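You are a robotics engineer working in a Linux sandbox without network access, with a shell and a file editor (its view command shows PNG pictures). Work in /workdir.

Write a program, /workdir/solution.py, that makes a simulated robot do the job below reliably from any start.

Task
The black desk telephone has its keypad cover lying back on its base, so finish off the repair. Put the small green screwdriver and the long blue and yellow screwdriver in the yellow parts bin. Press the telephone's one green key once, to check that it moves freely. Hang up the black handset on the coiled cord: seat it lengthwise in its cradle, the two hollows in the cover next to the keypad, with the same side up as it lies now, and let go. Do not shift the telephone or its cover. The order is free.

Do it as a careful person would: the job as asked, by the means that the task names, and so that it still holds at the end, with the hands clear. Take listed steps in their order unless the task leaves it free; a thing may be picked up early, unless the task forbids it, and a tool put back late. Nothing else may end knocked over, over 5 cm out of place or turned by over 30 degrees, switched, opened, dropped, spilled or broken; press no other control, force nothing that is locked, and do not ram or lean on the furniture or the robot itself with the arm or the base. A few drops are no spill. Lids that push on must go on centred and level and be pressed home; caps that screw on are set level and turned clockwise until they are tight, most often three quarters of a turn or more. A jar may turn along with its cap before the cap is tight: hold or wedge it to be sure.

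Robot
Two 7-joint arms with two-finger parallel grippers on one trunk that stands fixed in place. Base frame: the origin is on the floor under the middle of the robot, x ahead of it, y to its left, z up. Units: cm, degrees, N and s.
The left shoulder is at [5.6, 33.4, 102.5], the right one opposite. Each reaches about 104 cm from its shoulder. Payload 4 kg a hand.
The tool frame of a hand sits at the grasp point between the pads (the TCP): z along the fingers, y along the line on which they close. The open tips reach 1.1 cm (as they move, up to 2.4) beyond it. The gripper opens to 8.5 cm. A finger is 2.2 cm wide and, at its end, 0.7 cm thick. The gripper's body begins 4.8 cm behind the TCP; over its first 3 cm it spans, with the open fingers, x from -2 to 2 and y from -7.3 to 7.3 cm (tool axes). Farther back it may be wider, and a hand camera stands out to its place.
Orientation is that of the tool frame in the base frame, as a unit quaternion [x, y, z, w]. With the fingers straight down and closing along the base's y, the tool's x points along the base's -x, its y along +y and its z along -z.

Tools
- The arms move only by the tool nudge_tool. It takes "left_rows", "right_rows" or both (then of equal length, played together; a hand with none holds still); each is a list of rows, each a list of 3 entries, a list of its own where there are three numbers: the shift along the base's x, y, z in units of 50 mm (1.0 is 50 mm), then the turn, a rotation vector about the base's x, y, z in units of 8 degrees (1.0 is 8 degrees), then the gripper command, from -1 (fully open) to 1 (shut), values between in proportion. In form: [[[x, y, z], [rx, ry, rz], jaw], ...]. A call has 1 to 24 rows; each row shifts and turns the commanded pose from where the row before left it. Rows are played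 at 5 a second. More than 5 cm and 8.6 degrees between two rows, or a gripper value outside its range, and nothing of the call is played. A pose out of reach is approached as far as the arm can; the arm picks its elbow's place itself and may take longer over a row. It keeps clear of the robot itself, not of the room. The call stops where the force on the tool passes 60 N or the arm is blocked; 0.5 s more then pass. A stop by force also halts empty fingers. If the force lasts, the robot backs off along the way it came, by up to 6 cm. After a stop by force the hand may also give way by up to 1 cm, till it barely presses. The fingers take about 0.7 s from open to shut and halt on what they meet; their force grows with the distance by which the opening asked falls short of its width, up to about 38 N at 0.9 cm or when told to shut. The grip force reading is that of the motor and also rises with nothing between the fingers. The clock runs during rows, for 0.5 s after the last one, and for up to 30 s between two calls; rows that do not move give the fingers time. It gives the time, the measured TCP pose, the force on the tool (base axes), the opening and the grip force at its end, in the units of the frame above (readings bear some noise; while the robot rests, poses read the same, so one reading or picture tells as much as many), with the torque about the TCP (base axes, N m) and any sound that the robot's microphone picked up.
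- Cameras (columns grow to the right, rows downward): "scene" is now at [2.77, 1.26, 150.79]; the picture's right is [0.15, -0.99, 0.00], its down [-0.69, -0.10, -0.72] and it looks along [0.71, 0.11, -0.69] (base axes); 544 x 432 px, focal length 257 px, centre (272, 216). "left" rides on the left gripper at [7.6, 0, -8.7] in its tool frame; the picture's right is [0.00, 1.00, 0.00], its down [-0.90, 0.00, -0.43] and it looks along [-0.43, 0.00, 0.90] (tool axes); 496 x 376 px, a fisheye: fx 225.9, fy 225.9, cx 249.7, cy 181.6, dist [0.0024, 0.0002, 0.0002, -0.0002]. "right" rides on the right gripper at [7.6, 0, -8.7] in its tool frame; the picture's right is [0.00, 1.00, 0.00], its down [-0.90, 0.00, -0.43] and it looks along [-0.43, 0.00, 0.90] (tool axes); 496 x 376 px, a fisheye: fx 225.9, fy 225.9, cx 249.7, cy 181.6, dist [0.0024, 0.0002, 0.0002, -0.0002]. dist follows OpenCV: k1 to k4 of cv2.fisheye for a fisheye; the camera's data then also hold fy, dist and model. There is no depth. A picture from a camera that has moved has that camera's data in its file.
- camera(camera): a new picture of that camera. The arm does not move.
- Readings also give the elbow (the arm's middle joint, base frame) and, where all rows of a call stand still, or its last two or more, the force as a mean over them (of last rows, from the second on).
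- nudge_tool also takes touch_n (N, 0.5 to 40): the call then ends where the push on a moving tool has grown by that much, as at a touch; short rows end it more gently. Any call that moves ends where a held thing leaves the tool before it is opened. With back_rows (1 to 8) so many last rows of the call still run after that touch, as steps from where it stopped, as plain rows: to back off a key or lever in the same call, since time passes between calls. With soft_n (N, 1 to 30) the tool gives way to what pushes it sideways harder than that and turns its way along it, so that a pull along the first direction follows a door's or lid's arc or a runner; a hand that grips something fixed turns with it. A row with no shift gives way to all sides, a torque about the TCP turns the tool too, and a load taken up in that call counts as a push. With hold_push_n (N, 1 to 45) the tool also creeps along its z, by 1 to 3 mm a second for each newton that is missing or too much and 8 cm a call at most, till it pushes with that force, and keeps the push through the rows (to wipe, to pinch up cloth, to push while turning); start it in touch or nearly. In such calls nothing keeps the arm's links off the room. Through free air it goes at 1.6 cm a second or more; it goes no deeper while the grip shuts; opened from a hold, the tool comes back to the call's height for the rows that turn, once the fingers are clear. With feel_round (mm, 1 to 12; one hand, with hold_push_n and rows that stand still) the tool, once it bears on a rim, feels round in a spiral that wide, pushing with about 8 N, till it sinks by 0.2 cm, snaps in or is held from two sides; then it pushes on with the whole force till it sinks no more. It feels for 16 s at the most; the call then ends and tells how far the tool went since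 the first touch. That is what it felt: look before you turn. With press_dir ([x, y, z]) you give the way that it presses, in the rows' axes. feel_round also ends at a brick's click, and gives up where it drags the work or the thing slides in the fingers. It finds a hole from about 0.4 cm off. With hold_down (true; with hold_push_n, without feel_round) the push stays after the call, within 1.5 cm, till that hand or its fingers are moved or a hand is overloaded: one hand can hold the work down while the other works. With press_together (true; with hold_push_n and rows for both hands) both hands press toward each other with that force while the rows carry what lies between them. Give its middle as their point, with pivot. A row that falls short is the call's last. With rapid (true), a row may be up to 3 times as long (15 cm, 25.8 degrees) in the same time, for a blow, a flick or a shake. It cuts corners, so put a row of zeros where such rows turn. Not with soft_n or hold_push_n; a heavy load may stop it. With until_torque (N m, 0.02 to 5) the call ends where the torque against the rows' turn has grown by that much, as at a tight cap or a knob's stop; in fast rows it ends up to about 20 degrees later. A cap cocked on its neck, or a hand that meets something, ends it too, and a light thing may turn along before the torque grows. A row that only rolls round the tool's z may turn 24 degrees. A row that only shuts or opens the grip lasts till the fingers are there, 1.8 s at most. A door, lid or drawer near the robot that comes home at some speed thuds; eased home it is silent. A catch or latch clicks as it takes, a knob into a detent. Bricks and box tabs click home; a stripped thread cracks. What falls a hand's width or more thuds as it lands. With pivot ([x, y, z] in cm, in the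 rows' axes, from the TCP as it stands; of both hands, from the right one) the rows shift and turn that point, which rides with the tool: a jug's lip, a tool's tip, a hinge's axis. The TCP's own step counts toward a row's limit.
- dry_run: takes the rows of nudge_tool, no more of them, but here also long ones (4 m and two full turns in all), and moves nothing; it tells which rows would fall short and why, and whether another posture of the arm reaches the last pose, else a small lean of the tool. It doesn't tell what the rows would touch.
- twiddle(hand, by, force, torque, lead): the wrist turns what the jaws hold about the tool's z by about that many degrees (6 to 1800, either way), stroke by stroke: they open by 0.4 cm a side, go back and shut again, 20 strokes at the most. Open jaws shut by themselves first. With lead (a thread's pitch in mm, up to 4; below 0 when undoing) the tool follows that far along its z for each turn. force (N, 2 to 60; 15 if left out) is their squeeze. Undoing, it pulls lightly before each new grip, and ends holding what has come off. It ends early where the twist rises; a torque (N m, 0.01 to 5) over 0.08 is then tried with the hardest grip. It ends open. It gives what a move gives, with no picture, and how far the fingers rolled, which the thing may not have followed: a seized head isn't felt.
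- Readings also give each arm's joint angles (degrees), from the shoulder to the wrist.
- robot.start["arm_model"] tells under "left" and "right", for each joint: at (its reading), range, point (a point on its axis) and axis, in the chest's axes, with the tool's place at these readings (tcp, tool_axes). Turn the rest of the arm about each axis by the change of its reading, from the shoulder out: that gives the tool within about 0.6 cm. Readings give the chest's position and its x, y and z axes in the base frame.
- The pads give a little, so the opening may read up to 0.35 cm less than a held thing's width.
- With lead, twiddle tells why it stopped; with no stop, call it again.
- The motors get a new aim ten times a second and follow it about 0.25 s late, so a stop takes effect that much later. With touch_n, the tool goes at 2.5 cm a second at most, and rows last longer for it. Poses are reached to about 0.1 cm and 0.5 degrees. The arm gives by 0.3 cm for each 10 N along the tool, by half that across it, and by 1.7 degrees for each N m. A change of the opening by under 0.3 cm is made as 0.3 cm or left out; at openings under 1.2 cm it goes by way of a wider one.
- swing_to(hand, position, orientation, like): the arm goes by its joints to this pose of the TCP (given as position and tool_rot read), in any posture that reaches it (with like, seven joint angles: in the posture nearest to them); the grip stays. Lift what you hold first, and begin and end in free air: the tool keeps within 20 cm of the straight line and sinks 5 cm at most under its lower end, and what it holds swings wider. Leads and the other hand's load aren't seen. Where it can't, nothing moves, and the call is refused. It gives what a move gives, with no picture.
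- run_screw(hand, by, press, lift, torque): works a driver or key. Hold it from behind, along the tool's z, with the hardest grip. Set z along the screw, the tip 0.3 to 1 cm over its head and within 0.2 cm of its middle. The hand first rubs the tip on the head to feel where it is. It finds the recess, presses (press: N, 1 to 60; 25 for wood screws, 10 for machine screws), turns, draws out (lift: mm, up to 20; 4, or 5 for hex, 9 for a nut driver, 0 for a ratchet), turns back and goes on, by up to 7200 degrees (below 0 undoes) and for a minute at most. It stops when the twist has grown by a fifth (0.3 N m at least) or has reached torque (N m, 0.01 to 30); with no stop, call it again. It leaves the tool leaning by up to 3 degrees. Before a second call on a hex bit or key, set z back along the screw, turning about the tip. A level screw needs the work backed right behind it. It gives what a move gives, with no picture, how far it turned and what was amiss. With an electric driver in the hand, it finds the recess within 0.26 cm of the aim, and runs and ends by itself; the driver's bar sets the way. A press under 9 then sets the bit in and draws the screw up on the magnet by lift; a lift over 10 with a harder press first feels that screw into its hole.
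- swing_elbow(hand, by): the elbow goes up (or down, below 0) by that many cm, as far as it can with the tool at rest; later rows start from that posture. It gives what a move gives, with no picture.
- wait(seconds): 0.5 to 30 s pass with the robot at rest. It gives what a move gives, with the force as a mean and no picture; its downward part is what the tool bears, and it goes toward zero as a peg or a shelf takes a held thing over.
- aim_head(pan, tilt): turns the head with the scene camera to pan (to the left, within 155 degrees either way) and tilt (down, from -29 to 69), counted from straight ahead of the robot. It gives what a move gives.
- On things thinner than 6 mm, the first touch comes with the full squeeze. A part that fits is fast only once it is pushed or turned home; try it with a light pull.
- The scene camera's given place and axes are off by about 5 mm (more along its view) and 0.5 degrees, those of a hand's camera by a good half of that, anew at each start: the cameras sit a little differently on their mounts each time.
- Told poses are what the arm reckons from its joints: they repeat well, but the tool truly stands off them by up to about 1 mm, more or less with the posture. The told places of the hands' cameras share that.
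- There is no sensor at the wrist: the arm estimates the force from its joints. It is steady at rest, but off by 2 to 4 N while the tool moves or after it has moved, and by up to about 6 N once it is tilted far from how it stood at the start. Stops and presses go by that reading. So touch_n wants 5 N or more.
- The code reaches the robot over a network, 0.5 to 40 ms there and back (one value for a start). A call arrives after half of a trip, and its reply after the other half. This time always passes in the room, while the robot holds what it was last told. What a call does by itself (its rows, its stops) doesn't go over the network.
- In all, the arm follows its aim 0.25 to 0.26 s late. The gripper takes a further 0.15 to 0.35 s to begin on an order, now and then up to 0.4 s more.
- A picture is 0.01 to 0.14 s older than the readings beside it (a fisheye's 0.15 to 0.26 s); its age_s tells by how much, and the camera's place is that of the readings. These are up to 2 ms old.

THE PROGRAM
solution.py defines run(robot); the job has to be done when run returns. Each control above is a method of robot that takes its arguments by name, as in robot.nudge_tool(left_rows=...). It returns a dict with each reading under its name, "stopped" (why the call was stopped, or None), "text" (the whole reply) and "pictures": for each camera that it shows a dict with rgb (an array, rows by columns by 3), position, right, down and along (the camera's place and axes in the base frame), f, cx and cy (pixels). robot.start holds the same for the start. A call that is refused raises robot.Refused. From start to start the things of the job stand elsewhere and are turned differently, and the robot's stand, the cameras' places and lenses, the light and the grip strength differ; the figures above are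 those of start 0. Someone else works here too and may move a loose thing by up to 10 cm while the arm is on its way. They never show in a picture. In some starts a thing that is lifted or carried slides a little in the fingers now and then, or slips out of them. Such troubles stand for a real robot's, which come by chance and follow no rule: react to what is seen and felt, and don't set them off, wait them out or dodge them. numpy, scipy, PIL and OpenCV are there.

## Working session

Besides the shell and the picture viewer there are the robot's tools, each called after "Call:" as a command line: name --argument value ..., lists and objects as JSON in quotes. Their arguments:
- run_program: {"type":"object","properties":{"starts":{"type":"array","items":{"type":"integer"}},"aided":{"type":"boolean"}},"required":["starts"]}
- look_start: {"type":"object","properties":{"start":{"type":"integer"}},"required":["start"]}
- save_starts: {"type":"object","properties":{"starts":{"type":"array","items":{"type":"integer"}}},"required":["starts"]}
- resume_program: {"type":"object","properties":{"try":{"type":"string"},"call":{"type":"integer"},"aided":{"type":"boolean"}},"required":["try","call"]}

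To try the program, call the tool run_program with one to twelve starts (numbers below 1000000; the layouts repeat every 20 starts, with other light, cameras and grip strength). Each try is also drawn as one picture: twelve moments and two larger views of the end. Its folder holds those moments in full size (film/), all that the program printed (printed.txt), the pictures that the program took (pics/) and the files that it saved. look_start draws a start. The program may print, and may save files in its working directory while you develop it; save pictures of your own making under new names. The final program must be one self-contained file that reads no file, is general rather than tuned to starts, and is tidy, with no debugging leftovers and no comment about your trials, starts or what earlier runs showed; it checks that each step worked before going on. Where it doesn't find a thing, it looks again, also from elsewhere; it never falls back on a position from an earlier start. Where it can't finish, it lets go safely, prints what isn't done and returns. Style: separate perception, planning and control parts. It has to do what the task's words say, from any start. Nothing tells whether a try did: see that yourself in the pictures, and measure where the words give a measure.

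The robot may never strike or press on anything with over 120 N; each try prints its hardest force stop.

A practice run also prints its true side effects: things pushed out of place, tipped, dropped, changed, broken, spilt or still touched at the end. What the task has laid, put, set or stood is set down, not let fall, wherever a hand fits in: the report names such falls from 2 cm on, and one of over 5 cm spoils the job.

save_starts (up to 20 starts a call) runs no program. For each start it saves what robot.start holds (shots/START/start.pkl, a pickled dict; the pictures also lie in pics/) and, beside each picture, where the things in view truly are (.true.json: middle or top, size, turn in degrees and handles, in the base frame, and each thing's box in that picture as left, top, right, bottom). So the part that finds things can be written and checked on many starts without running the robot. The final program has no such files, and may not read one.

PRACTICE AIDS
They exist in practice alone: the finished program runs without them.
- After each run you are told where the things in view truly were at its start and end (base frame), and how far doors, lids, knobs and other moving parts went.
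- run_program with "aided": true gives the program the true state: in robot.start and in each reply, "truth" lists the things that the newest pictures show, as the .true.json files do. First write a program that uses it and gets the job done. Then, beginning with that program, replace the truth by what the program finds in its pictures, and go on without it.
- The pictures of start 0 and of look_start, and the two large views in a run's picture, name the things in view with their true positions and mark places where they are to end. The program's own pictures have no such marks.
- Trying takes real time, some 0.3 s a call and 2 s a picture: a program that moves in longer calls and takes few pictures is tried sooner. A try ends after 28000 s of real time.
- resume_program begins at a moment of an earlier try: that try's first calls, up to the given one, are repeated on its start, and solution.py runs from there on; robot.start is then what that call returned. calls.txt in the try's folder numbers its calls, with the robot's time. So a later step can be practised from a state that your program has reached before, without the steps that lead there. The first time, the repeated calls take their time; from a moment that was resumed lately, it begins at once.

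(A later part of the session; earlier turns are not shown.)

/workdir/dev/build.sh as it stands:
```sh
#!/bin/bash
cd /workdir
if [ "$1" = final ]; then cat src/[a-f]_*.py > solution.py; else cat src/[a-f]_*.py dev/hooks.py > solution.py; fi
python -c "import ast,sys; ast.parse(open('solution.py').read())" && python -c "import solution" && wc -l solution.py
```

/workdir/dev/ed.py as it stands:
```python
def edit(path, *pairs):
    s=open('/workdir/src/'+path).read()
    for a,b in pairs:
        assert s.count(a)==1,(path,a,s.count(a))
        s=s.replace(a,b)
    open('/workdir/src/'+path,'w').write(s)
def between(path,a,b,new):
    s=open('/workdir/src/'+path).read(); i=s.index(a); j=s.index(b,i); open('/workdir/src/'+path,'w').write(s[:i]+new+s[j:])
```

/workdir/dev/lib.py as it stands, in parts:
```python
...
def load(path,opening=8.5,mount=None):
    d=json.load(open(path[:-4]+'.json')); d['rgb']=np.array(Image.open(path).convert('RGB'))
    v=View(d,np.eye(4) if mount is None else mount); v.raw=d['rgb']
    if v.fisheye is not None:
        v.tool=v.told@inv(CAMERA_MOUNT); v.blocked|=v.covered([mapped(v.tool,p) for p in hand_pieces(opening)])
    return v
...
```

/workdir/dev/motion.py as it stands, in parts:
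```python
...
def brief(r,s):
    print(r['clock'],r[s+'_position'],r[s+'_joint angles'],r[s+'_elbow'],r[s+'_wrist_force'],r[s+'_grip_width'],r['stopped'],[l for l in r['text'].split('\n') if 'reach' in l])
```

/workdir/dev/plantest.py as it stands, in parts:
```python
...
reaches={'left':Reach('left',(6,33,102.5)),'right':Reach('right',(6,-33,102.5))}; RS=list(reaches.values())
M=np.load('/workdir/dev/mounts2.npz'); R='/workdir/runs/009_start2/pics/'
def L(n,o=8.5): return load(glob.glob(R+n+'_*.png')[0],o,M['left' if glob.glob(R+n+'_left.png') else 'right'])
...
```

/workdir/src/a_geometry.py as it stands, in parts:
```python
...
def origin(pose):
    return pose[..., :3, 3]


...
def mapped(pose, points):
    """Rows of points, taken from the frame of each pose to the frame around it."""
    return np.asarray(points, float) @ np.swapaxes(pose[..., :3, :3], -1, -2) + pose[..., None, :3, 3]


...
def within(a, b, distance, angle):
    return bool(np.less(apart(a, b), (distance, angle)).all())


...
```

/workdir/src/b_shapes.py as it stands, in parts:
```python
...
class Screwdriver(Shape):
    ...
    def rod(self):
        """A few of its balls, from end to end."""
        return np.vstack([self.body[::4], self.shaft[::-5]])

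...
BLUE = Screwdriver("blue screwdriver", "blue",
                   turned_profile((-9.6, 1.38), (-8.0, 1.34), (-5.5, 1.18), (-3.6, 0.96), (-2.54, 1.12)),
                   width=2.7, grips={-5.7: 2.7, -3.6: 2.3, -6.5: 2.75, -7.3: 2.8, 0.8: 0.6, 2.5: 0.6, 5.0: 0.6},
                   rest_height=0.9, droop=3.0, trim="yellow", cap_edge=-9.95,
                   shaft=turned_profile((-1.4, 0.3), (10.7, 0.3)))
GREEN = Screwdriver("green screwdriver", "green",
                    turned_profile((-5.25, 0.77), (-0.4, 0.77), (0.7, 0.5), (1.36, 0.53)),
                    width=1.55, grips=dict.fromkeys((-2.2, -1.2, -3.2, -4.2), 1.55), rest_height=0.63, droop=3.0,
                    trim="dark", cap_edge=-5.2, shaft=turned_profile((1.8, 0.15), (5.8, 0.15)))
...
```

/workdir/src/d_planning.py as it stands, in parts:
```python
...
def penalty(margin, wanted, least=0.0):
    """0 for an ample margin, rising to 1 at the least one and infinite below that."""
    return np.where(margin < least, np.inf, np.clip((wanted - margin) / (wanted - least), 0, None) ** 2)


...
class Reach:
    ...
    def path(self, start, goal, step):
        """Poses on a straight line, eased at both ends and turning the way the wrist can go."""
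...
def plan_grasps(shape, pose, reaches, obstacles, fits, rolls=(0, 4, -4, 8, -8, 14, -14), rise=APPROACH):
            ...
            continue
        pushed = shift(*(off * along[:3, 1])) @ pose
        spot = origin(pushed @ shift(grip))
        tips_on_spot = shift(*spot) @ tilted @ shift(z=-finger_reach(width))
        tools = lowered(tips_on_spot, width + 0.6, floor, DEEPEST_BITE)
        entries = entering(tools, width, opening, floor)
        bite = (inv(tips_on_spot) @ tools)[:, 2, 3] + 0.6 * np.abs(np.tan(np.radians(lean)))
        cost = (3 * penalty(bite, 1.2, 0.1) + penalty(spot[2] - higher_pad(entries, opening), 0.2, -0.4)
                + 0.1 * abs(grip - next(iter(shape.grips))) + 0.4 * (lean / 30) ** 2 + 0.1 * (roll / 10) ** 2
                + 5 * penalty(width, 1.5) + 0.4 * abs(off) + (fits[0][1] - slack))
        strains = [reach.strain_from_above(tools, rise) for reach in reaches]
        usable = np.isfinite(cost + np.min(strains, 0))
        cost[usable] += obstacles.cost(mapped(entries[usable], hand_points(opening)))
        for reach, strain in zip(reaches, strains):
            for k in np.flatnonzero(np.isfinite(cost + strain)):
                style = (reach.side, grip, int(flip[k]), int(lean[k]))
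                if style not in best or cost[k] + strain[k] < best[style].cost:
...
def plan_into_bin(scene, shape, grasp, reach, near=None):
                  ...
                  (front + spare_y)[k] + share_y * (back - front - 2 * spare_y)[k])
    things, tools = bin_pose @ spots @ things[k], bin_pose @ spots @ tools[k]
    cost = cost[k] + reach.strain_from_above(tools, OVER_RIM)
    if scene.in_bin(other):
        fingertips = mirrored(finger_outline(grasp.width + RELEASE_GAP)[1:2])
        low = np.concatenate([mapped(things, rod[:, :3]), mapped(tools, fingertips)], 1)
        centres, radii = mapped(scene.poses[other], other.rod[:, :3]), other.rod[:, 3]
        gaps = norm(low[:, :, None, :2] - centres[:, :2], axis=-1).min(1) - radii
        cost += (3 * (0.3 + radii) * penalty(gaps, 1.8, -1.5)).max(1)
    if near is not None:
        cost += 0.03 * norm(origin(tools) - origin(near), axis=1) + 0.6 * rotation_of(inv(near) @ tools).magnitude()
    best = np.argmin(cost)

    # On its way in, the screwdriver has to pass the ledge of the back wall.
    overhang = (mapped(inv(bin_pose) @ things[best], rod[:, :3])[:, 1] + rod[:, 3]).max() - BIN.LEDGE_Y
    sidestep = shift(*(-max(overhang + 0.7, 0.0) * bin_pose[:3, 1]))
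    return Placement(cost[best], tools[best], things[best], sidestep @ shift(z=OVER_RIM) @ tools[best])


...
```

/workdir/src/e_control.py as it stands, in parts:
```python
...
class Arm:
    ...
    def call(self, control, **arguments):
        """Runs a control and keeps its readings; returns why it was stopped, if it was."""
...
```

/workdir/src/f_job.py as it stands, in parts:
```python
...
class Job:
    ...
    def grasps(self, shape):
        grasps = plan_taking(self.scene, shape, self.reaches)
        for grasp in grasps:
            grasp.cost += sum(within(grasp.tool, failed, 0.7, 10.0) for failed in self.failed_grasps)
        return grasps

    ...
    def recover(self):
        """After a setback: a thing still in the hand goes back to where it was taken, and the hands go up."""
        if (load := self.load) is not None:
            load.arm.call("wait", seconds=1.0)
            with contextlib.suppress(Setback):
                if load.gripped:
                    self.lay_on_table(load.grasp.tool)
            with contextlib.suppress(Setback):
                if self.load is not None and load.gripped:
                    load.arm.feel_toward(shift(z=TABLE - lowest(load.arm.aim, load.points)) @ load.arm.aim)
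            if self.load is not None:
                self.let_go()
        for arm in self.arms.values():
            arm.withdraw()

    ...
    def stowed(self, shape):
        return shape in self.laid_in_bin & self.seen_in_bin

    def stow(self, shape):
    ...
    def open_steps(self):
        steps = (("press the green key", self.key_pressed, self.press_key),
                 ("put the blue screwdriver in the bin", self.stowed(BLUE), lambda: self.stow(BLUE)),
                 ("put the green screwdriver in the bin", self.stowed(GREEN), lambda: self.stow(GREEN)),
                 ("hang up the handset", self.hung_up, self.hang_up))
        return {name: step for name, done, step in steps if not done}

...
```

```bash
cd /workdir && cat > /tmp/e1.py <<'EOF'
import sys; sys.path.insert(0,'/workdir/dev')
from ed import *
edit('d_planning.py',
("""        cost += (3 * (0.3 + radii) * penalty(gaps, 1.8, -1.5)).max(1)
""","""        cost += (3 * (0.3 + radii) * penalty(gaps, 1.8, -1.5)).max(1)
    elif shape is GREEN:
        # The long screwdriver will need the middle of the bin.
        off_middle = norm((mapped(things, rod[:, :3]) - origin(bin_pose))[..., :2], axis=-1) - rod[:, 3]
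        cost += 1.5 * penalty(off_middle.min(1), 4.5, -1.0)
"""),
("0.1 * abs(grip - next(iter(shape.grips)))","0.27 * abs(grip - next(iter(shape.grips))) / shape.width"))
edit('f_job.py',
("""                 ("put the blue screwdriver in the bin", self.stowed(BLUE), lambda: self.stow(BLUE)),
                 ("put the green screwdriver in the bin", self.stowed(GREEN), lambda: self.stow(GREEN)),
""","""                 ("put the green screwdriver in the bin", self.stowed(GREEN), lambda: self.stow(GREEN)),
                 ("put the blue screwdriver in the bin", self.stowed(BLUE), lambda: self.stow(BLUE)),
"""))
edit('b_shapes.py',("-3.6: 2.3,","-3.6: 2.2,"))
EOF
python /tmp/e1.py; cd dev; (python plantest3.py g 0 1 2 3 4 5 6 7 8 9 > /tmp/o1 2>&1 & python plantest3.py g 10 11 12 13 14 15 16 17 18 19 > /tmp/o2 2>&1; wait; cat /tmp/o1 /tmp/o2)
```

```text
 0 || g (left,-2.2,0,6) 1.4+0.4 bin [-2. -3.] 128 || b (right,-7.3,180,30) 3.9+inf relay 2.8 [ 16. -10.] -135 (left,-5.7,180,18) 0.2+1.3 bin [1. 0.] -60 gaps 2.4 1.9
 1 || g (left,-2.2,0,6) 3.1+0.4 bin [ 2. -3.] 52 || b (right,-5.7,180,18) 2.2+inf relay 2.7 [ 14. -11.] -135 (left,-3.6,180,12) 0.3+1.4 bin [-1. -1.] -120 gaps 2.1 1.4
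 2 || g (left,-2.2,180,12) 0.7+0.2 bin [-1. -5.] -52 || b (right,-3.6,0,6) 2.6+1.5 bin [-0.  0.] 120 gaps 1.2 0.5
 3 || g (right,-1.2,0,18) 1.3+0.3 bin [-2. -2.] 132 || b (right,-6.5,180,18) 2.1+inf relay 2.0 [ 14. -11.] -135 (left,-5.7,0,-18) 0.2+1.4 bin [1. 0.] -60 gaps 1.3 1.5
 4 || g (left,-4.2,0,6) 1.7+0.7 bin [-3. -1.] 124 || b (right,-6.5,180,24) 2.8+inf relay 3.3 [ 16. -10.] -135 (left,-5.7,180,18) 0.2+1.5 bin [1. 0.] -60 gaps 2.2 0.8
 5 || g (left,-2.2,0,6) 2.1+0.4 bin [-2. -3.] 128 || b (right,-5.7,180,12) 2.0+inf relay 2.0 [ 14. -11.] -135 (left,-5.7,0,-12) 0.1+1.2 bin [ 0. -1.] -60 gaps 1.8 1.4
 6 || g (left,-2.2,0,0) 0.5+0.5 bin [-3. -4.] 124 || b (right,-5.7,180,12) 1.9+inf relay 1.7 [14. -8.] -120 (left,-5.7,0,-12) 0.1+1.3 bin [ 1. -1.] -60 gaps 3.0 1.7
 7 || g (left,-2.2,180,12) 0.8+0.2 bin [-1. -5.] -52 || b (right,-6.5,180,24) 2.8+inf relay 3.2 [ 16. -10.] -135 (left,-5.7,180,18) 0.2+1.3 bin [ 1. -0.] -60 gaps 2.8 2.7
 8 || g (left,-2.2,0,0) 0.5+0.5 bin [-3. -4.] 124 || b (right,-3.6,0,6) 2.3+1.3 bin [-0.  0.] 120 gaps 1.7 0.9
 9 || g (left,-2.2,0,6) 0.6+0.4 bin [-2. -3.] 128 || b (right,-5.7,0,-12) 2.0+inf relay 1.7 [ 16. -10.] -135 (left,-5.7,0,-12) 0.1+1.2 bin [ 0. -0.] -60 gaps 1.7 1.4
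10 || g (left,-1.2,0,12) 2.1+0.3 bin [ 2. -3.] 52 || b (right,-6.5,0,-24) 4.0+inf relay 2.4 [ 14. -11.] -135 (left,-5.7,180,18) 0.2+1.3 bin [-1.  0.] -120 gaps 2.5 1.9
11 || g (left,-2.2,180,12) 0.7+0.2 bin [-1. -5.] -52 || b (right,-3.6,0,12) 2.1+1.2 bin [-0.  1.] 120 gaps 1.5 1.0
12 || g (left,-2.2,180,12) 0.7+0.2 bin [-1. -5.] -52 || b (right,-5.7,180,12) 1.3+inf relay 1.7 [14. -8.] -120 (left,-5.7,0,-12) 0.1+1.3 bin [ 1. -1.] -60 gaps 2.4 2.4
13 || g (left,-2.2,0,0) 0.5+0.5 bin [ 3. -4.] 56 || b (right,-5.7,180,12) 2.0+inf relay 2.1 [ 14. -11.] -135 (left,-3.6,180,6) 0.3+1.1 bin [-0.  0.] 60 gaps 2.0 0.9
14 || g (left,-2.2,180,12) 0.7+0.2 bin [-1. -5.] -52 || b (right,-5.7,180,12) 1.9+inf relay 1.7 [14. -8.] -120 (left,-5.7,0,-12) 0.1+1.3 bin [ 1. -1.] -60 gaps 2.4 2.4
15 || g (left,-3.2,180,6) 0.7+0.5 bin [ 0. -5.] -128 || b (right,-6.5,0,-24) 2.3+inf relay 2.4 [ 16. -10.] -135 (left,-5.7,180,18) 0.2+1.4 bin [-1.  0.] -120 gaps 2.5 3.2
16 || g (left,-2.2,180,12) 0.7+0.2 bin [-1. -5.] -52 || b (right,-5.7,180,12) 2.0+inf relay 2.0 [ 14. -11.] -135 (left,-5.7,0,-12) 0.1+1.2 bin [ 0. -1.] -60 gaps 2.4 2.4
17 || g (right,-2.2,180,18) 0.9+0.1 bin [ 1. -4.] -140 || b (right,-5.7,0,-12) 2.0+inf relay 2.0 [ 16. -10.] -135 (left,-3.6,0,-12) 0.3+1.3 bin [-1.  0.] -120 gaps 1.4 2.3
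18 || g (left,-2.2,180,12) 0.7+0.2 bin [-1. -5.] -52 || b (right,-3.6,0,6) 2.6+1.5 bin [-0.  0.] 120 gaps 1.2 0.5
19 || g (left,-2.2,180,12) 0.7+0.2 bin [-1. -5.] -52 || b (right,-5.7,180,18) 2.2+inf relay 2.5 [ 14. -11.] -135 (left,-5.7,180,18) 0.2+1.3 bin [ 1. -0.] -60 gaps 2.8 2.7
```

```bash
cd /workdir && cat > /tmp/e1.py <<'EOF'
import sys; sys.path.insert(0,'/workdir/dev')
from ed import *
edit('f_job.py',
("grasp.cost += sum(within(","grasp.cost += 0.5 * sum(within("),
("""            load.arm.call("wait", seconds=1.0)
""","""            load.arm.call("wait", seconds=1.0)
            self.failed_grasps.append(load.grasp.tool)
"""))
EOF
python /tmp/e1.py; dev/build.sh
cat > dev/brief.sh <<'EOF'
#!/bin/bash
# brief.sh RUNPREFIX: grasps, setbacks and detours of each start of a run
for d in /workdir/runs/$1_start*; do echo "== $(basename $d) $(grep -c . $d/log.txt) lines: $(grep -h 'hover_over Grasp' $d/log.txt | sed "s/.*Grasp//; s/ tool.*//; s/'//g; s/ //g; s/open/o/; s/cost/ c/" | tr '\n' ' ')"; grep -n "! \|> lay_anew\|close_on False\|hover_over$\|STOPPED\|fit 0\.[0-7]\|fit -" $d/log.txt | sed 's/: */: /' | cut -c1-${2:-150}; done
EOF
chmod +x dev/brief.sh
```

```text
1900 solution.py
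```

Call:
run_program --starts '[41,47,40,29,31,32,33,34,35,36,37,38]' --aided true

```text
start 41: the program ran to its end; ended at 431 s after 193 calls; force stops 0; side effects: none; picture: runs/021_start41/film.png
truly, at the start (base frame, cm): parts bin middle [64.0, 32.9, 81.2], turned -45.0 degrees; blue screwdriver middle [73.1, -7.6, 75.9], turned -141.0 degrees; telephone handset middle [44.3, 17.6, 77.0], turned 166.0 degrees; handset cradle top [56.9, 0.8, 77.7], turned -45.0 degrees; strip of black tape middle [37.7, 5.1, 75.0], turned -45.0 degrees; coiled cord middle [49.8, 21.1, 75.5]
truly, at the end (base frame, cm): green screwdriver middle [60.6, 33.1, 76.0], turned 83.0 degrees; parts bin middle [64.3, 32.9, 81.2], turned -45.0 degrees; blue screwdriver middle [64.4, 32.6, 76.3], turned -104.0 degrees; speaker key middle [61.2, -11.3, 78.2], slid to -0.0 (shut 0.0, open 0.2); telephone handset middle [57.0, 0.6, 79.7], turned -45.0 degrees; handset cradle top [56.9, 0.8, 77.7], turned -45.0 degrees
truly, parts that move: speaker key slides from 0 (shut) to 2 (open) mm: -0 at the start, -0 to 1.5 on the way, -0 at the end; hold key slides from 0 (shut) to 2 (open) mm: -0 at the start, -0 to -0 on the way, -0 at the end; two key slides from 0 (shut) to 2 (open) mm: -0 at the start, -0 to -0 on the way, -0 at the end; mute key slides from 0 (shut) to 2 (open) mm: -0 at the start, -0 to -0 on the way, -0 at the end; one key slides from 0 (shut) to 2 (open) mm: -0 at the start, -0 to -0 on the way, -0 at the end; memory one key slides from 0 (shut) to 2 (open) mm: -0 at the start, -0 to -0 on the way, -0 at the end; exit key slides from 0 (shut) to 2 (open) mm: -0 at the start, -0 to -0 on the way, -0 at the end; three key slides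 from 0 (shut) to 2 (open) mm: -0 at the start, -0 to -0 on the way, -0 at the end
Done.
cpu 86 s

start 47: the program ran to its end; ended at 479 s after 211 calls; force stops 0; side effects: none; picture: runs/021_start47/film.png
truly, at the start (base frame, cm): green screwdriver middle [76.4, 21.5, 75.6], turned 103.0 degrees; parts bin middle [67.5, 36.4, 81.2], turned -45.0 degrees; blue screwdriver middle [76.6, -4.1, 75.9], turned -141.0 degrees; telephone handset middle [47.8, 21.2, 77.0], turned 166.0 degrees; handset cradle top [60.4, 4.3, 77.7], turned -45.0 degrees; coiled cord middle [53.4, 24.6, 75.5]; strip of black tape middle [41.2, 8.6, 75.0], turned -45.0 degrees; telephone cover middle [65.0, 1.4, 78.0], turned -45.0 degrees
truly, at the end (base frame, cm): green screwdriver middle [62.9, 33.3, 76.0], turned -97.0 degrees; parts bin middle [67.5, 36.4, 81.3], turned -45.0 degrees; blue screwdriver middle [67.6, 35.5, 76.3], turned -105.0 degrees; speaker key middle [64.8, -7.8, 78.2], slid to -0.0 (shut 0.0, open 0.2); telephone handset middle [60.4, 4.0, 79.7], turned -45.0 degrees; handset cradle top [60.4, 4.3, 77.7], turned -45.0 degrees
truly, parts that move: multimeter dial turns from 0 (shut) to 90 (open) degrees: -0 at the start, -0 to -0 on the way, -0 at the end; glue gun trigger slides from 0 (shut) to 11 (open) mm: -0 at the start, -0 to -0 on the way, -0 at the end; speaker key slides from 0 (shut) to 2 (open) mm: -0 at the start, -0 to 1.5 on the way, -0 at the end; two key slides from 0 (shut) to 2 (open) mm: -0 at the start, -0 to -0 on the way, -0 at the end; hold key slides from 0 (shut) to 2 (open) mm: -0 at the start, -0 to -0 on the way, -0 at the end; memory one key slides from 0 (shut) to 2 (open) mm: -0 at the start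, -0 to -0 on the way, -0 at the end; three key slides from 0 (shut) to 2 (open) mm: -0 at the start, -0 to -0 on the way, -0 at the end; mute key slides from 0 (shut) to 2 (open) mm: -0 at the start, -0 to -0 on the way, -0 at the end
Could not put the blue screwdriver in the bin: it slipped out of the fingers
Done.
cpu 102 s

start 40: the program ran to its end; ended at 430 s after 186 calls; force stops 0; side effects: none; picture: runs/021_start40/film.png
truly, at the start (base frame, cm): green screwdriver middle [78.2, 17.9, 75.6], turned 23.0 degrees; parts bin middle [71.1, 32.9, 81.2], turned -45.0 degrees; blue screwdriver middle [80.1, -7.6, 75.9], turned -141.0 degrees; telephone handset middle [51.4, 17.6, 77.0], turned 166.0 degrees; handset cradle top [64.0, 0.8, 77.7], turned -45.0 degrees; coiled cord middle [56.9, 21.1, 75.5]; strip of black tape middle [44.7, 5.1, 75.0], turned -45.0 degrees
truly, at the end (base frame, cm): green screwdriver middle [67.6, 33.4, 76.0], turned 83.0 degrees; parts bin middle [71.1, 32.9, 81.2], turned -45.0 degrees; blue screwdriver middle [71.7, 32.6, 76.3], turned -104.0 degrees; speaker key middle [68.3, -11.3, 78.2], slid to -0.0 (shut 0.0, open 0.2); telephone handset middle [63.6, 0.6, 79.7], turned -45.0 degrees; handset cradle top [63.9, 0.8, 77.7], turned -45.0 degrees
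truly, parts that move: speaker key slides from 0 (shut) to 2 (open) mm: -0 at the start, -0 to 1.5 on the way, -0 at the end; one key slides from 0 (shut) to 2 (open) mm: -0 at the start, -0 to -0 on the way, -0 at the end; mute key slides from 0 (shut) to 2 (open) mm: -0 at the start, -0 to -0 on the way, -0 at the end; hold key slides from 0 (shut) to 2 (open) mm: -0 at the start, -0 to -0 on the way, -0 at the end; two key slides from 0 (shut) to 2 (open) mm: -0 at the start, -0 to -0 on the way, -0 at the end; four key slides from 0 (shut) to 2 (open) mm: -0 at the start, -0 to -0 on the way, -0 at the end; volume key slides from 0 (shut) to 2 (open) mm: -0 at the start, -0 to -0 on the way, -0 at the end; five key slides from 0 (shut) to 2 (open) mm: -0 at the start, -0 to -0 on the way, -0 at the end
Done.
cpu 85 s

start 29: the program ran to its end; ended at 417 s after 178 calls; force stops 0; side effects: none; picture: runs/021_start29/film.png
truly, at the start (base frame, cm): green screwdriver middle [71.6, -0.9, 75.6], turned -56.0 degrees; parts bin middle [64.0, 18.8, 81.2], turned -45.0 degrees; blue screwdriver middle [73.1, -21.7, 75.9], turned -141.0 degrees; telephone handset middle [44.3, 3.5, 77.0], turned 166.0 degrees; handset cradle top [56.9, -13.4, 77.7], turned -45.0 degrees; star key middle [56.3, -20.6, 78.2], slid to -0.0 (shut 0.0, open 0.2); zero key middle [57.9, -22.2, 78.2], slid to -0.0 (shut 0.0, open 0.2); seven key middle [57.6, -19.3, 78.3], slid to -0.0 (shut 0.0, open 0.2); hash key middle [59.5, -23.7, 78.2], slid to -0.0 (shut 0.0, open 0.2); eight key middle [59.2, -20.9, 78.3], slid to -0.0 (shut 0.0, open 0.2); four key middle [58.9, -18.0, 78.5], slid to -0.0 (shut 0.0, open 0.2); nine key middle [60.7, -22.4, 78.3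], slid to -0.0 (shut 0.0, open 0.2); five key middle [60.5, -19.6, 78.5], slid to -0.0 (shut 0.0, open 0.2); one key middle [60.2, -16.7, 78.7], slid to -0.0 (shut 0.0, open 0.2); two key middle [61.8, -18.3, 78.7], slid to -0.0 (shut 0.0, open 0.2); three key middle [63.3, -19.9, 78.7], slid to -0.0 (shut 0.0, open 0.2)
truly, at the end (base frame, cm): green screwdriver middle [64.1, 15.2, 76.0], turned 8.0 degrees; parts bin middle [64.0, 18.8, 81.2], turned -45.0 degrees; blue screwdriver middle [64.1, 19.1, 76.3], turned -164.0 degrees; speaker key middle [61.2, -25.4, 78.2], slid to -0.0 (shut 0.0, open 0.2); telephone handset middle [56.8, -13.7, 79.7], turned -45.0 degrees; handset cradle top [56.9, -13.3, 77.7], turned -45.0 degrees
truly, parts that move: star key slides from 0 (shut) to 2 (open) mm: -0 at the start, -0 to -0 on the way, -0 at the end; zero key slides from 0 (shut) to 2 (open) mm: -0 at the start, -0 to -0 on the way, -0 at the end; seven key slides from 0 (shut) to 2 (open) mm: -0 at the start, -0 to -0 on the way, -0 at the end; hash key slides from 0 (shut) to 2 (open) mm: -0 at the start, -0 to -0 on the way, -0 at the end; eight key slides from 0 (shut) to 2 (open) mm: -0 at the start, -0 to -0 on the way, -0 at the end; four key slides from 0 (shut) to 2 (open) mm: -0 at the start, -0 to -0 on the way, -0 at the end; nine key slides from 0 (shut) to 2 (open) mm: -0 at the start, -0 to -0 on the way, -0 at the end; five key slides from 0 (shut) to 2 (open) mm: -0 at the start, -0 to -0 on the way, -0 at the end
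Done.
cpu 88 s

start 31: the program ran to its end; ended at 377 s after 164 calls; force stops 0; side effects: none; picture: runs/021_start31/film.png
truly, at the start (base frame, cm): green screwdriver middle [69.9, 6.7, 75.6], turned -155.0 degrees; parts bin middle [56.9, 18.8, 81.2], turned -45.0 degrees; blue screwdriver middle [66.0, -21.7, 75.9], turned -141.0 degrees; speaker key middle [54.2, -25.4, 78.2], slid to -0.0 (shut 0.0, open 0.2); telephone handset middle [37.2, 3.5, 77.0], turned 166.0 degrees; handset cradle top [49.8, -13.4, 77.7], turned -45.0 degrees; coiled cord middle [42.7, 7.0, 75.5]; star key middle [49.3, -20.6, 78.2], slid to -0.0 (shut 0.0, open 0.2); zero key middle [50.8, -22.2, 78.2], slid to -0.0 (shut 0.0, open 0.2); seven key middle [50.5, -19.3, 78.3], slid to -0.0 (shut 0.0, open 0.2); eight key middle [52.1, -20.9, 78.3], slid to -0.0 (shut 0.0, open 0.2); hash key middle [52.4, -23.7, 78.2], slid to -0.0 (shut 0.0, open 0.2); four key middle [51.8, -18.0, 78.5], slid to -0.0 (shut 0.0, open 0.2); nine key middle [53.7, -22.4, 78.3], slid to -0.0 (shut 0.0, open 0.2); five key middle [53.4, -19.6, 78.5], slid to -0.0 (shut 0.0, open 0.2); one key middle [53.1, -16.7, 78.7], slid to -0.0 (shut 0.0, open 0.2)
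truly, at the end (base frame, cm): green screwdriver middle [52.3, 15.9, 76.0], turned -97.0 degrees; parts bin middle [56.9, 18.8, 81.2], turned -45.0 degrees; blue screwdriver middle [57.9, 18.4, 76.3], turned 72.0 degrees; speaker key middle [54.2, -25.4, 78.2], slid to -0.0 (shut 0.0, open 0.2); telephone handset middle [49.9, -13.4, 79.7], turned -44.0 degrees; handset cradle top [49.8, -13.3, 77.7], turned -45.0 degrees
truly, parts that move: speaker key slides from 0 (shut) to 2 (open) mm: -0 at the start, -0 to 1.5 on the way, -0 at the end; star key slides from 0 (shut) to 2 (open) mm: -0 at the start, -0 to -0 on the way, -0 at the end; zero key slides from 0 (shut) to 2 (open) mm: -0 at the start, -0 to -0 on the way, -0 at the end; seven key slides from 0 (shut) to 2 (open) mm: -0 at the start, -0 to -0 on the way, -0 at the end; eight key slides from 0 (shut) to 2 (open) mm: -0 at the start, -0 to -0 on the way, -0 at the end; hash key slides from 0 (shut) to 2 (open) mm: -0 at the start, -0 to -0 on the way, -0 at the end; four key slides from 0 (shut) to 2 (open) mm: -0 at the start, -0 to -0 on the way, -0 at the end; nine key slides from 0 (shut) to 2 (open) mm: -0 at the start, -0 to -0 on the way, -0 at the end
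Done.
cpu 72 s

start 32: the program ran to its end; ended at 463 s after 198 calls; force stops 0; side effects: none; picture: runs/021_start32/film.png
truly, at the start (base frame, cm): green screwdriver middle [71.0, 12.3, 75.6], turned 95.0 degrees; parts bin middle [60.5, 22.3, 81.2], turned -45.0 degrees; blue screwdriver middle [69.5, -18.2, 75.9], turned -141.0 degrees; telephone handset middle [40.8, 7.0, 77.0], turned 166.0 degrees; handset cradle top [53.4, -9.9, 77.7], turned -45.0 degrees; coiled cord middle [46.3, 10.5, 75.5]; strip of black tape middle [34.1, -5.6, 75.0], turned -45.0 degrees
truly, at the end (base frame, cm): green screwdriver middle [55.9, 19.4, 76.0], turned -96.0 degrees; parts bin middle [60.5, 22.3, 81.3], turned -45.0 degrees; blue screwdriver middle [60.4, 21.6, 76.3], turned -104.0 degrees; speaker key middle [57.7, -21.9, 78.2], slid to -0.0 (shut 0.0, open 0.2); telephone handset middle [53.2, -10.1, 79.7], turned -45.0 degrees; handset cradle top [53.3, -9.8, 77.7], turned -45.0 degrees
truly, parts that move: zero key slides from 0 (shut) to 2 (open) mm: -0 at the start, -0 to -0 on the way, -0 at the end; star key slides from 0 (shut) to 2 (open) mm: -0 at the start, -0 to -0 on the way, -0 at the end; glue gun trigger slides from 0 (shut) to 11 (open) mm: -0 at the start, -0 to -0 on the way, -0 at the end; speaker key slides from 0 (shut) to 2 (open) mm: -0 at the start, -0 to 1.5 on the way, -0 at the end; memory one key slides from 0 (shut) to 2 (open) mm: -0 at the start, -0 to -0 on the way, -0 at the end; hold key slides from 0 (shut) to 2 (open) mm: -0 at the start, -0 to -0 on the way, -0 at the end; two key slides from 0 (shut) to 2 (open) mm: -0 at the start, -0 to -0 on the way, -0 at the end; three key slides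 from 0 (shut) to 2 (open) mm: -0 at the start, -0 to -0 on the way, -0 at the end
Done.
cpu 95 s

start 33: the program ran to its end; ended at 510 s after 225 calls; force stops 0; side effects: none; picture: runs/021_start33/film.png
truly, at the start (base frame, cm): green screwdriver middle [71.1, 8.2, 75.6], turned -14.0 degrees; parts bin middle [64.0, 25.8, 81.2], turned -45.0 degrees; blue screwdriver middle [73.1, -14.7, 75.9], turned -141.0 degrees; telephone handset middle [44.3, 10.5, 77.0], turned 166.0 degrees; handset cradle top [56.9, -6.3, 77.7], turned -45.0 degrees; coiled cord middle [49.8, 14.0, 75.5]; star key middle [56.3, -13.5, 78.2], slid to -0.0 (shut 0.0, open 0.2); seven key middle [57.6, -12.3, 78.3], slid to -0.0 (shut 0.0, open 0.2); telephone cover middle [61.5, -9.3, 78.0], turned -45.0 degrees; strip of black tape middle [37.7, -2.0, 75.0], turned -45.0 degrees; telephone base middle [63.1, -7.8, 76.7], turned -46.0 degrees; smartphone middle [73.7, -25.1, 79.5], turned -40.0 degrees
truly, at the end (base frame, cm): green screwdriver middle [63.1, 21.0, 76.0], turned 10.0 degrees; parts bin middle [64.0, 25.8, 81.3], turned -45.0 degrees; blue screwdriver middle [64.0, 27.0, 76.3], turned 17.0 degrees; speaker key middle [61.2, -18.4, 78.2], slid to -0.0 (shut 0.0, open 0.2); telephone handset middle [56.4, -6.2, 79.7], turned -46.0 degrees; handset cradle top [56.9, -6.3, 77.7], turned -45.0 degrees
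truly, parts that move: star key slides from 0 (shut) to 2 (open) mm: -0 at the start, -0 to -0 on the way, -0 at the end; seven key slides from 0 (shut) to 2 (open) mm: -0 at the start, -0 to -0 on the way, -0 at the end; glue gun trigger slides from 0 (shut) to 11 (open) mm: -0 at the start, -0 to -0 on the way, -0 at the end; speaker key slides from 0 (shut) to 2 (open) mm: -0 at the start, -0 to 1.5 on the way, -0 at the end; hold key slides from 0 (shut) to 2 (open) mm: -0 at the start, -0 to -0 on the way, -0 at the end; two key slides from 0 (shut) to 2 (open) mm: -0 at the start, -0 to -0 on the way, -0 at the end; memory one key slides from 0 (shut) to 2 (open) mm: -0 at the start, -0 to -0 on the way, -0 at the end; mute key slides from 0 (shut) to 2 (open) mm: -0 at the start, -0 to -0 on the way, -0 at the end
Could not hang up the handset: it slipped out of the fingers
Done.
cpu 105 s

start 34: the program ran to its end; ended at 1267 s after 496 calls; force stops 0; side effects: none; picture: runs/021_start34/film.png
truly, at the start (base frame, cm): green screwdriver middle [73.7, 13.6, 75.6], turned 122.0 degrees; parts bin middle [60.5, 22.3, 81.2], turned -45.0 degrees; blue screwdriver middle [69.5, -18.2, 75.9], turned -141.0 degrees; telephone handset middle [40.8, 7.0, 77.0], turned 166.0 degrees; handset cradle top [53.4, -9.9, 77.7], turned -45.0 degrees; star key middle [52.8, -17.1, 78.2], slid to -0.0 (shut 0.0, open 0.2); seven key middle [54.1, -15.8, 78.3], slid to -0.0 (shut 0.0, open 0.2); four key middle [55.4, -14.5, 78.5], slid to -0.0 (shut 0.0, open 0.2); zero key middle [54.3, -18.6, 78.2], slid to -0.0 (shut 0.0, open 0.2); eight key middle [55.6, -17.4, 78.3], slid to -0.0 (shut 0.0, open 0.2); one key middle [56.7, -13.2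, 78.7], slid to -0.0 (shut 0.0, open 0.2); five key middle [56.9, -16.1, 78.5], slid to -0.0 (shut 0.0, open 0.2); hash key middle [55.9, -20.2, 78.2], slid to -0.0 (shut 0.0, open 0.2); nine key middle [57.2, -18.9, 78.3], slid to -0.0 (shut 0.0, open 0.2); two key middle [58.2, -14.8, 78.7], slid to -0.0 (shut 0.0, open 0.2); three key middle [59.8, -16.4, 78.7], slid to -0.0 (shut 0.0, open 0.2)
truly, at the end (base frame, cm): green screwdriver middle [55.8, 19.1, 76.0], turned -97.0 degrees; parts bin middle [60.5, 22.3, 81.3], turned -45.0 degrees; blue screwdriver middle [68.8, -22.5, 75.9], turned -155.0 degrees; speaker key middle [57.7, -21.9, 78.2], slid to -0.0 (shut 0.0, open 0.2); telephone handset middle [53.1, -10.2, 79.7], turned -45.0 degrees; handset cradle top [53.3, -9.8, 77.7], turned -45.0 degrees
truly, parts that move: star key slides from 0 (shut) to 2 (open) mm: -0 at the start, -0 to -0 on the way, -0 at the end; seven key slides from 0 (shut) to 2 (open) mm: -0 at the start, -0 to -0 on the way, -0 at the end; four key slides from 0 (shut) to 2 (open) mm: -0 at the start, -0 to -0 on the way, -0 at the end; zero key slides from 0 (shut) to 2 (open) mm: -0 at the start, -0 to -0 on the way, -0 at the end; eight key slides from 0 (shut) to 2 (open) mm: -0 at the start, -0 to -0 on the way, -0 at the end; one key slides from 0 (shut) to 2 (open) mm: -0 at the start, -0 to -0 on the way, -0 at the end; five key slides from 0 (shut) to 2 (open) mm: -0 at the start, -0 to -0 on the way, -0 at the end; hash key slides from 0 (shut) to 2 (open) mm: -0 at the start, -0 to -0 on the way, -0 at the end
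Could not put the blue screwdriver in the bin: it slipped out of the fingers
Could not put the blue screwdriver in the bin: it slipped out of the fingers
Could not put the blue screwdriver in the bin: the fingers did not get hold of the blue screwdriver
Could not put the blue screwdriver in the bin: the fingers did not get hold of the blue screwdriver
Could not put the blue screwdriver in the bin: the fingers did not get hold of the blue screwdriver
Could not put the blue screwdriver in the bin: the fingers did not get hold of the blue screwdriver
Could not put the blue screwdriver in the bin: the fingers did not get hold of the blue screwdriver
Could not put the blue screwdriver in the bin: the fingers did not get hold of the blue screwdriver
Could not put the blue screwdriver in the bin: the fingers did not get hold of the blue screwdriver
Not done: put the blue screwdriver in the bin
cpu 338 s

start 35: the program ran to its end; ended at 443 s after 196 calls; force stops 0; side effects: none; picture: runs/021_start35/film.png
truly, at the start (base frame, cm): green screwdriver middle [74.0, 16.8, 75.6], turned -174.0 degrees; parts bin middle [67.5, 29.4, 81.2], turned -45.0 degrees; blue screwdriver middle [76.6, -11.1, 75.9], turned -141.0 degrees; telephone handset middle [47.8, 14.1, 77.0], turned 166.0 degrees; handset cradle top [60.4, -2.8, 77.7], turned -45.0 degrees; strip of black tape middle [41.2, 1.5, 75.0], turned -45.0 degrees; telephone cover middle [65.0, -5.7, 78.0], turned -45.0 degrees
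truly, at the end (base frame, cm): green screwdriver middle [62.7, 26.3, 76.0], turned -96.0 degrees; parts bin middle [67.5, 29.4, 81.2], turned -45.0 degrees; blue screwdriver middle [68.0, 30.0, 76.3], turned 77.0 degrees; speaker key middle [64.8, -14.8, 78.2], slid to -0.0 (shut 0.0, open 0.2); telephone handset middle [60.3, -3.1, 79.7], turned -45.0 degrees; handset cradle top [60.4, -2.7, 77.7], turned -45.0 degrees
truly, parts that move: multimeter dial turns from 0 (shut) to 90 (open) degrees: -0 at the start, -0 to -0 on the way, -0 at the end; glue gun trigger slides from 0 (shut) to 11 (open) mm: -0 at the start, -0 to -0 on the way, -0 at the end; speaker key slides from 0 (shut) to 2 (open) mm: -0 at the start, -0 to 1.5 on the way, -0 at the end; hold key slides from 0 (shut) to 2 (open) mm: -0 at the start, -0 to -0 on the way, -0 at the end; mute key slides from 0 (shut) to 2 (open) mm: -0 at the start, -0 to -0 on the way, -0 at the end; two key slides from 0 (shut) to 2 (open) mm: -0 at the start, -0 to -0 on the way, -0 at the end; exit key slides from 0 (shut) to 2 (open) mm: -0 at the start, -0 to -0 on the way, -0 at the end; memory one key slides from 0 (shut) to 2 (open) mm: -0 at the start, -0 to -0 on the way, -0 at the end
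Done.
cpu 95 s

start 36: the program ran to its end; ended at 460 s after 199 calls; force stops 0; side effects: none; picture: runs/021_start36/film.png
truly, at the start (base frame, cm): green screwdriver middle [72.6, 12.6, 75.6], turned -166.0 degrees; parts bin middle [64.0, 25.8, 81.2], turned -45.0 degrees; blue screwdriver middle [73.1, -14.7, 75.9], turned -141.0 degrees; telephone handset middle [44.3, 10.6, 77.0], turned 166.0 degrees; handset cradle top [56.9, -6.3, 77.7], turned -45.0 degrees; star key middle [56.3, -13.5, 78.2], slid to -0.0 (shut 0.0, open 0.2); telephone cover middle [61.5, -9.2, 78.0], turned -45.0 degrees; strip of black tape middle [37.7, -2.0, 75.0], turned -45.0 degrees; coiled cord middle [49.8, 14.0, 75.5]; telephone base middle [63.1, -7.7, 76.7], turned -46.0 degrees; smartphone middle [73.7, -25.1, 79.5], turned -40.0 degrees
truly, at the end (base frame, cm): green screwdriver middle [59.1, 22.9, 76.0], turned -101.0 degrees; parts bin middle [64.0, 25.8, 81.2], turned -45.0 degrees; blue screwdriver middle [64.2, 26.3, 76.3], turned 76.0 degrees; speaker key middle [61.2, -18.3, 78.2], slid to -0.0 (shut 0.0, open 0.2); telephone handset middle [56.8, -6.5, 79.7], turned -45.0 degrees; handset cradle top [56.9, -6.3, 77.7], turned -45.0 degrees
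truly, parts that move: star key slides from 0 (shut) to 2 (open) mm: -0 at the start, -0 to -0 on the way, -0 at the end; multimeter dial turns from 0 (shut) to 90 (open) degrees: -0 at the start, -0 to -0 on the way, -0 at the end; glue gun trigger slides from 0 (shut) to 11 (open) mm: -0 at the start, -0 to -0 on the way, -0 at the end; speaker key slides from 0 (shut) to 2 (open) mm: -0 at the start, -0 to 1.5 on the way, -0 at the end; hold key slides from 0 (shut) to 2 (open) mm: -0 at the start, -0 to -0 on the way, -0 at the end; two key slides from 0 (shut) to 2 (open) mm: -0 at the start, -0 to -0 on the way, -0 at the end; memory one key slides from 0 (shut) to 2 (open) mm: -0 at the start, -0 to -0 on the way, -0 at the end; mute key slides from 0 (shut) to 2 (open) mm: -0 at the start, -0 to -0 on the way, -0 at the end
Done.
cpu 99 s

start 37: the program ran to its end; ended at 445 s after 196 calls; force stops 0; side effects: none; picture: runs/021_start37/film.png
truly, at the start (base frame, cm): green screwdriver middle [71.7, 0.3, 75.6], turned -132.0 degrees; parts bin middle [60.5, 22.3, 81.2], turned -45.0 degrees; blue screwdriver middle [69.5, -18.2, 75.9], turned -141.0 degrees; telephone handset middle [40.8, 7.0, 77.0], turned 166.0 degrees; handset cradle top [53.4, -9.9, 77.7], turned -45.0 degrees; star key middle [52.8, -17.1, 78.2], slid to -0.0 (shut 0.0, open 0.2); seven key middle [54.1, -15.8, 78.3], slid to -0.0 (shut 0.0, open 0.2); zero key middle [54.3, -18.6, 78.2], slid to -0.0 (shut 0.0, open 0.2); eight key middle [55.6, -17.4, 78.3], slid to -0.0 (shut 0.0, open 0.2); four key middle [55.4, -14.5, 78.5], slid to -0.0 (shut 0.0, open 0.2); hash key middle [55.9, -20.2, 78.2], slid to -0.0 (shut 0.0, open 0.2); nine key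 middle [57.2, -18.9, 78.3], slid to -0.0 (shut 0.0, open 0.2); one key middle [56.7, -13.2, 78.7], slid to -0.0 (shut 0.0, open 0.2); coiled cord middle [46.3, 10.5, 75.5]; telephone cover middle [57.9, -12.8, 78.0], turned -45.0 degrees; hook switch middle [58.3, -5.0, 78.6], slid to -0.0 (shut 0.0, open 0.6)
truly, at the end (base frame, cm): green screwdriver middle [58.6, 11.9, 76.0], turned -168.0 degrees; parts bin middle [60.6, 16.6, 81.2], turned -35.0 degrees; blue screwdriver middle [60.5, 17.0, 76.3], turned 23.0 degrees; speaker key middle [57.7, -21.9, 78.2], slid to -0.0 (shut 0.0, open 0.2); telephone handset middle [53.4, -10.0, 80.5], turned -47.0 degrees; handset cradle top [53.3, -9.8, 77.7], turned -45.0 degrees
truly, parts that move: star key slides from 0 (shut) to 2 (open) mm: -0 at the start, -0 to -0 on the way, -0 at the end; seven key slides from 0 (shut) to 2 (open) mm: -0 at the start, -0 to -0 on the way, -0 at the end; zero key slides from 0 (shut) to 2 (open) mm: -0 at the start, -0 to -0 on the way, -0 at the end; eight key slides from 0 (shut) to 2 (open) mm: -0 at the start, -0 to -0 on the way, -0 at the end; four key slides from 0 (shut) to 2 (open) mm: -0 at the start, -0 to -0 on the way, -0 at the end; hash key slides from 0 (shut) to 2 (open) mm: -0 at the start, -0 to -0 on the way, -0 at the end; nine key slides from 0 (shut) to 2 (open) mm: -0 at the start, -0 to -0 on the way, -0 at the end; one key slides from 0 (shut) to 2 (open) mm: -0 at the start, -0 to -0 on the way, -0 at the end
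Done.
cpu 98 s

start 38: the program ran to its end; ended at 425 s after 175 calls; force stops 0; side effects: none; picture: runs/021_start38/film.png
truly, at the start (base frame, cm): green screwdriver middle [65.2, 8.9, 75.6], turned 64.0 degrees; parts bin middle [56.9, 25.8, 81.2], turned -45.0 degrees; blue screwdriver middle [66.0, -14.7, 75.9], turned -141.0 degrees; speaker key middle [54.2, -18.4, 78.2], slid to -0.0 (shut 0.0, open 0.2); telephone handset middle [37.2, 10.6, 77.0], turned 166.0 degrees; handset cradle top [49.8, -6.3, 77.7], turned -45.0 degrees; coiled cord middle [42.7, 14.0, 75.5]; star key middle [49.2, -13.5, 78.2], slid to -0.0 (shut 0.0, open 0.2); zero key middle [50.8, -15.1, 78.2], slid to -0.0 (shut 0.0, open 0.2); seven key middle [50.5, -12.2, 78.3], slid to -0.0 (shut 0.0, open 0.2); eight key middle [52.1, -13.8, 78.3], slid to -0.0 (shut 0.0, open 0.2); hash key middle [52.4, -16.7, 78.2], slid to -0.0 (shut 0.0, open 0.2); four key middle [51.8, -10.9, 78.5], slid to -0.0 (shut 0.0, open 0.2); nine key middle [53.7, -15.4, 78.3], slid to -0.0 (shut 0.0, open 0.2); five key middle [53.4, -12.5, 78.5], slid to -0.0 (shut 0.0, open 0.2); six key middle [55.0, -14.1, 78.5], slid to -0.0 (shut 0.0, open 0.2)
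truly, at the end (base frame, cm): green screwdriver middle [52.0, 23.1, 76.0], turned -100.0 degrees; parts bin middle [56.9, 25.8, 81.2], turned -45.0 degrees; blue screwdriver middle [57.1, 26.4, 76.3], turned 75.0 degrees; speaker key middle [54.2, -18.3, 78.2], slid to -0.0 (shut 0.0, open 0.2); telephone handset middle [49.8, -6.4, 79.7], turned -45.0 degrees; handset cradle top [49.8, -6.3, 77.7], turned -45.0 degrees
truly, parts that move: speaker key slides from 0 (shut) to 2 (open) mm: -0 at the start, -0 to 1.5 on the way, -0 at the end; star key slides from 0 (shut) to 2 (open) mm: -0 at the start, -0 to -0 on the way, -0 at the end; zero key slides from 0 (shut) to 2 (open) mm: -0 at the start, -0 to -0 on the way, -0 at the end; seven key slides from 0 (shut) to 2 (open) mm: -0 at the start, -0 to -0 on the way, -0 at the end; eight key slides from 0 (shut) to 2 (open) mm: -0 at the start, -0 to -0 on the way, -0 at the end; hash key slides from 0 (shut) to 2 (open) mm: -0 at the start, -0 to -0 on the way, -0 at the end; four key slides from 0 (shut) to 2 (open) mm: -0 at the start, -0 to -0 on the way, -0 at the end; nine key slides from 0 (shut) to 2 (open) mm: -0 at the start, -0 to -0 on the way, -0 at the end
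Done.
cpu 85 s
```

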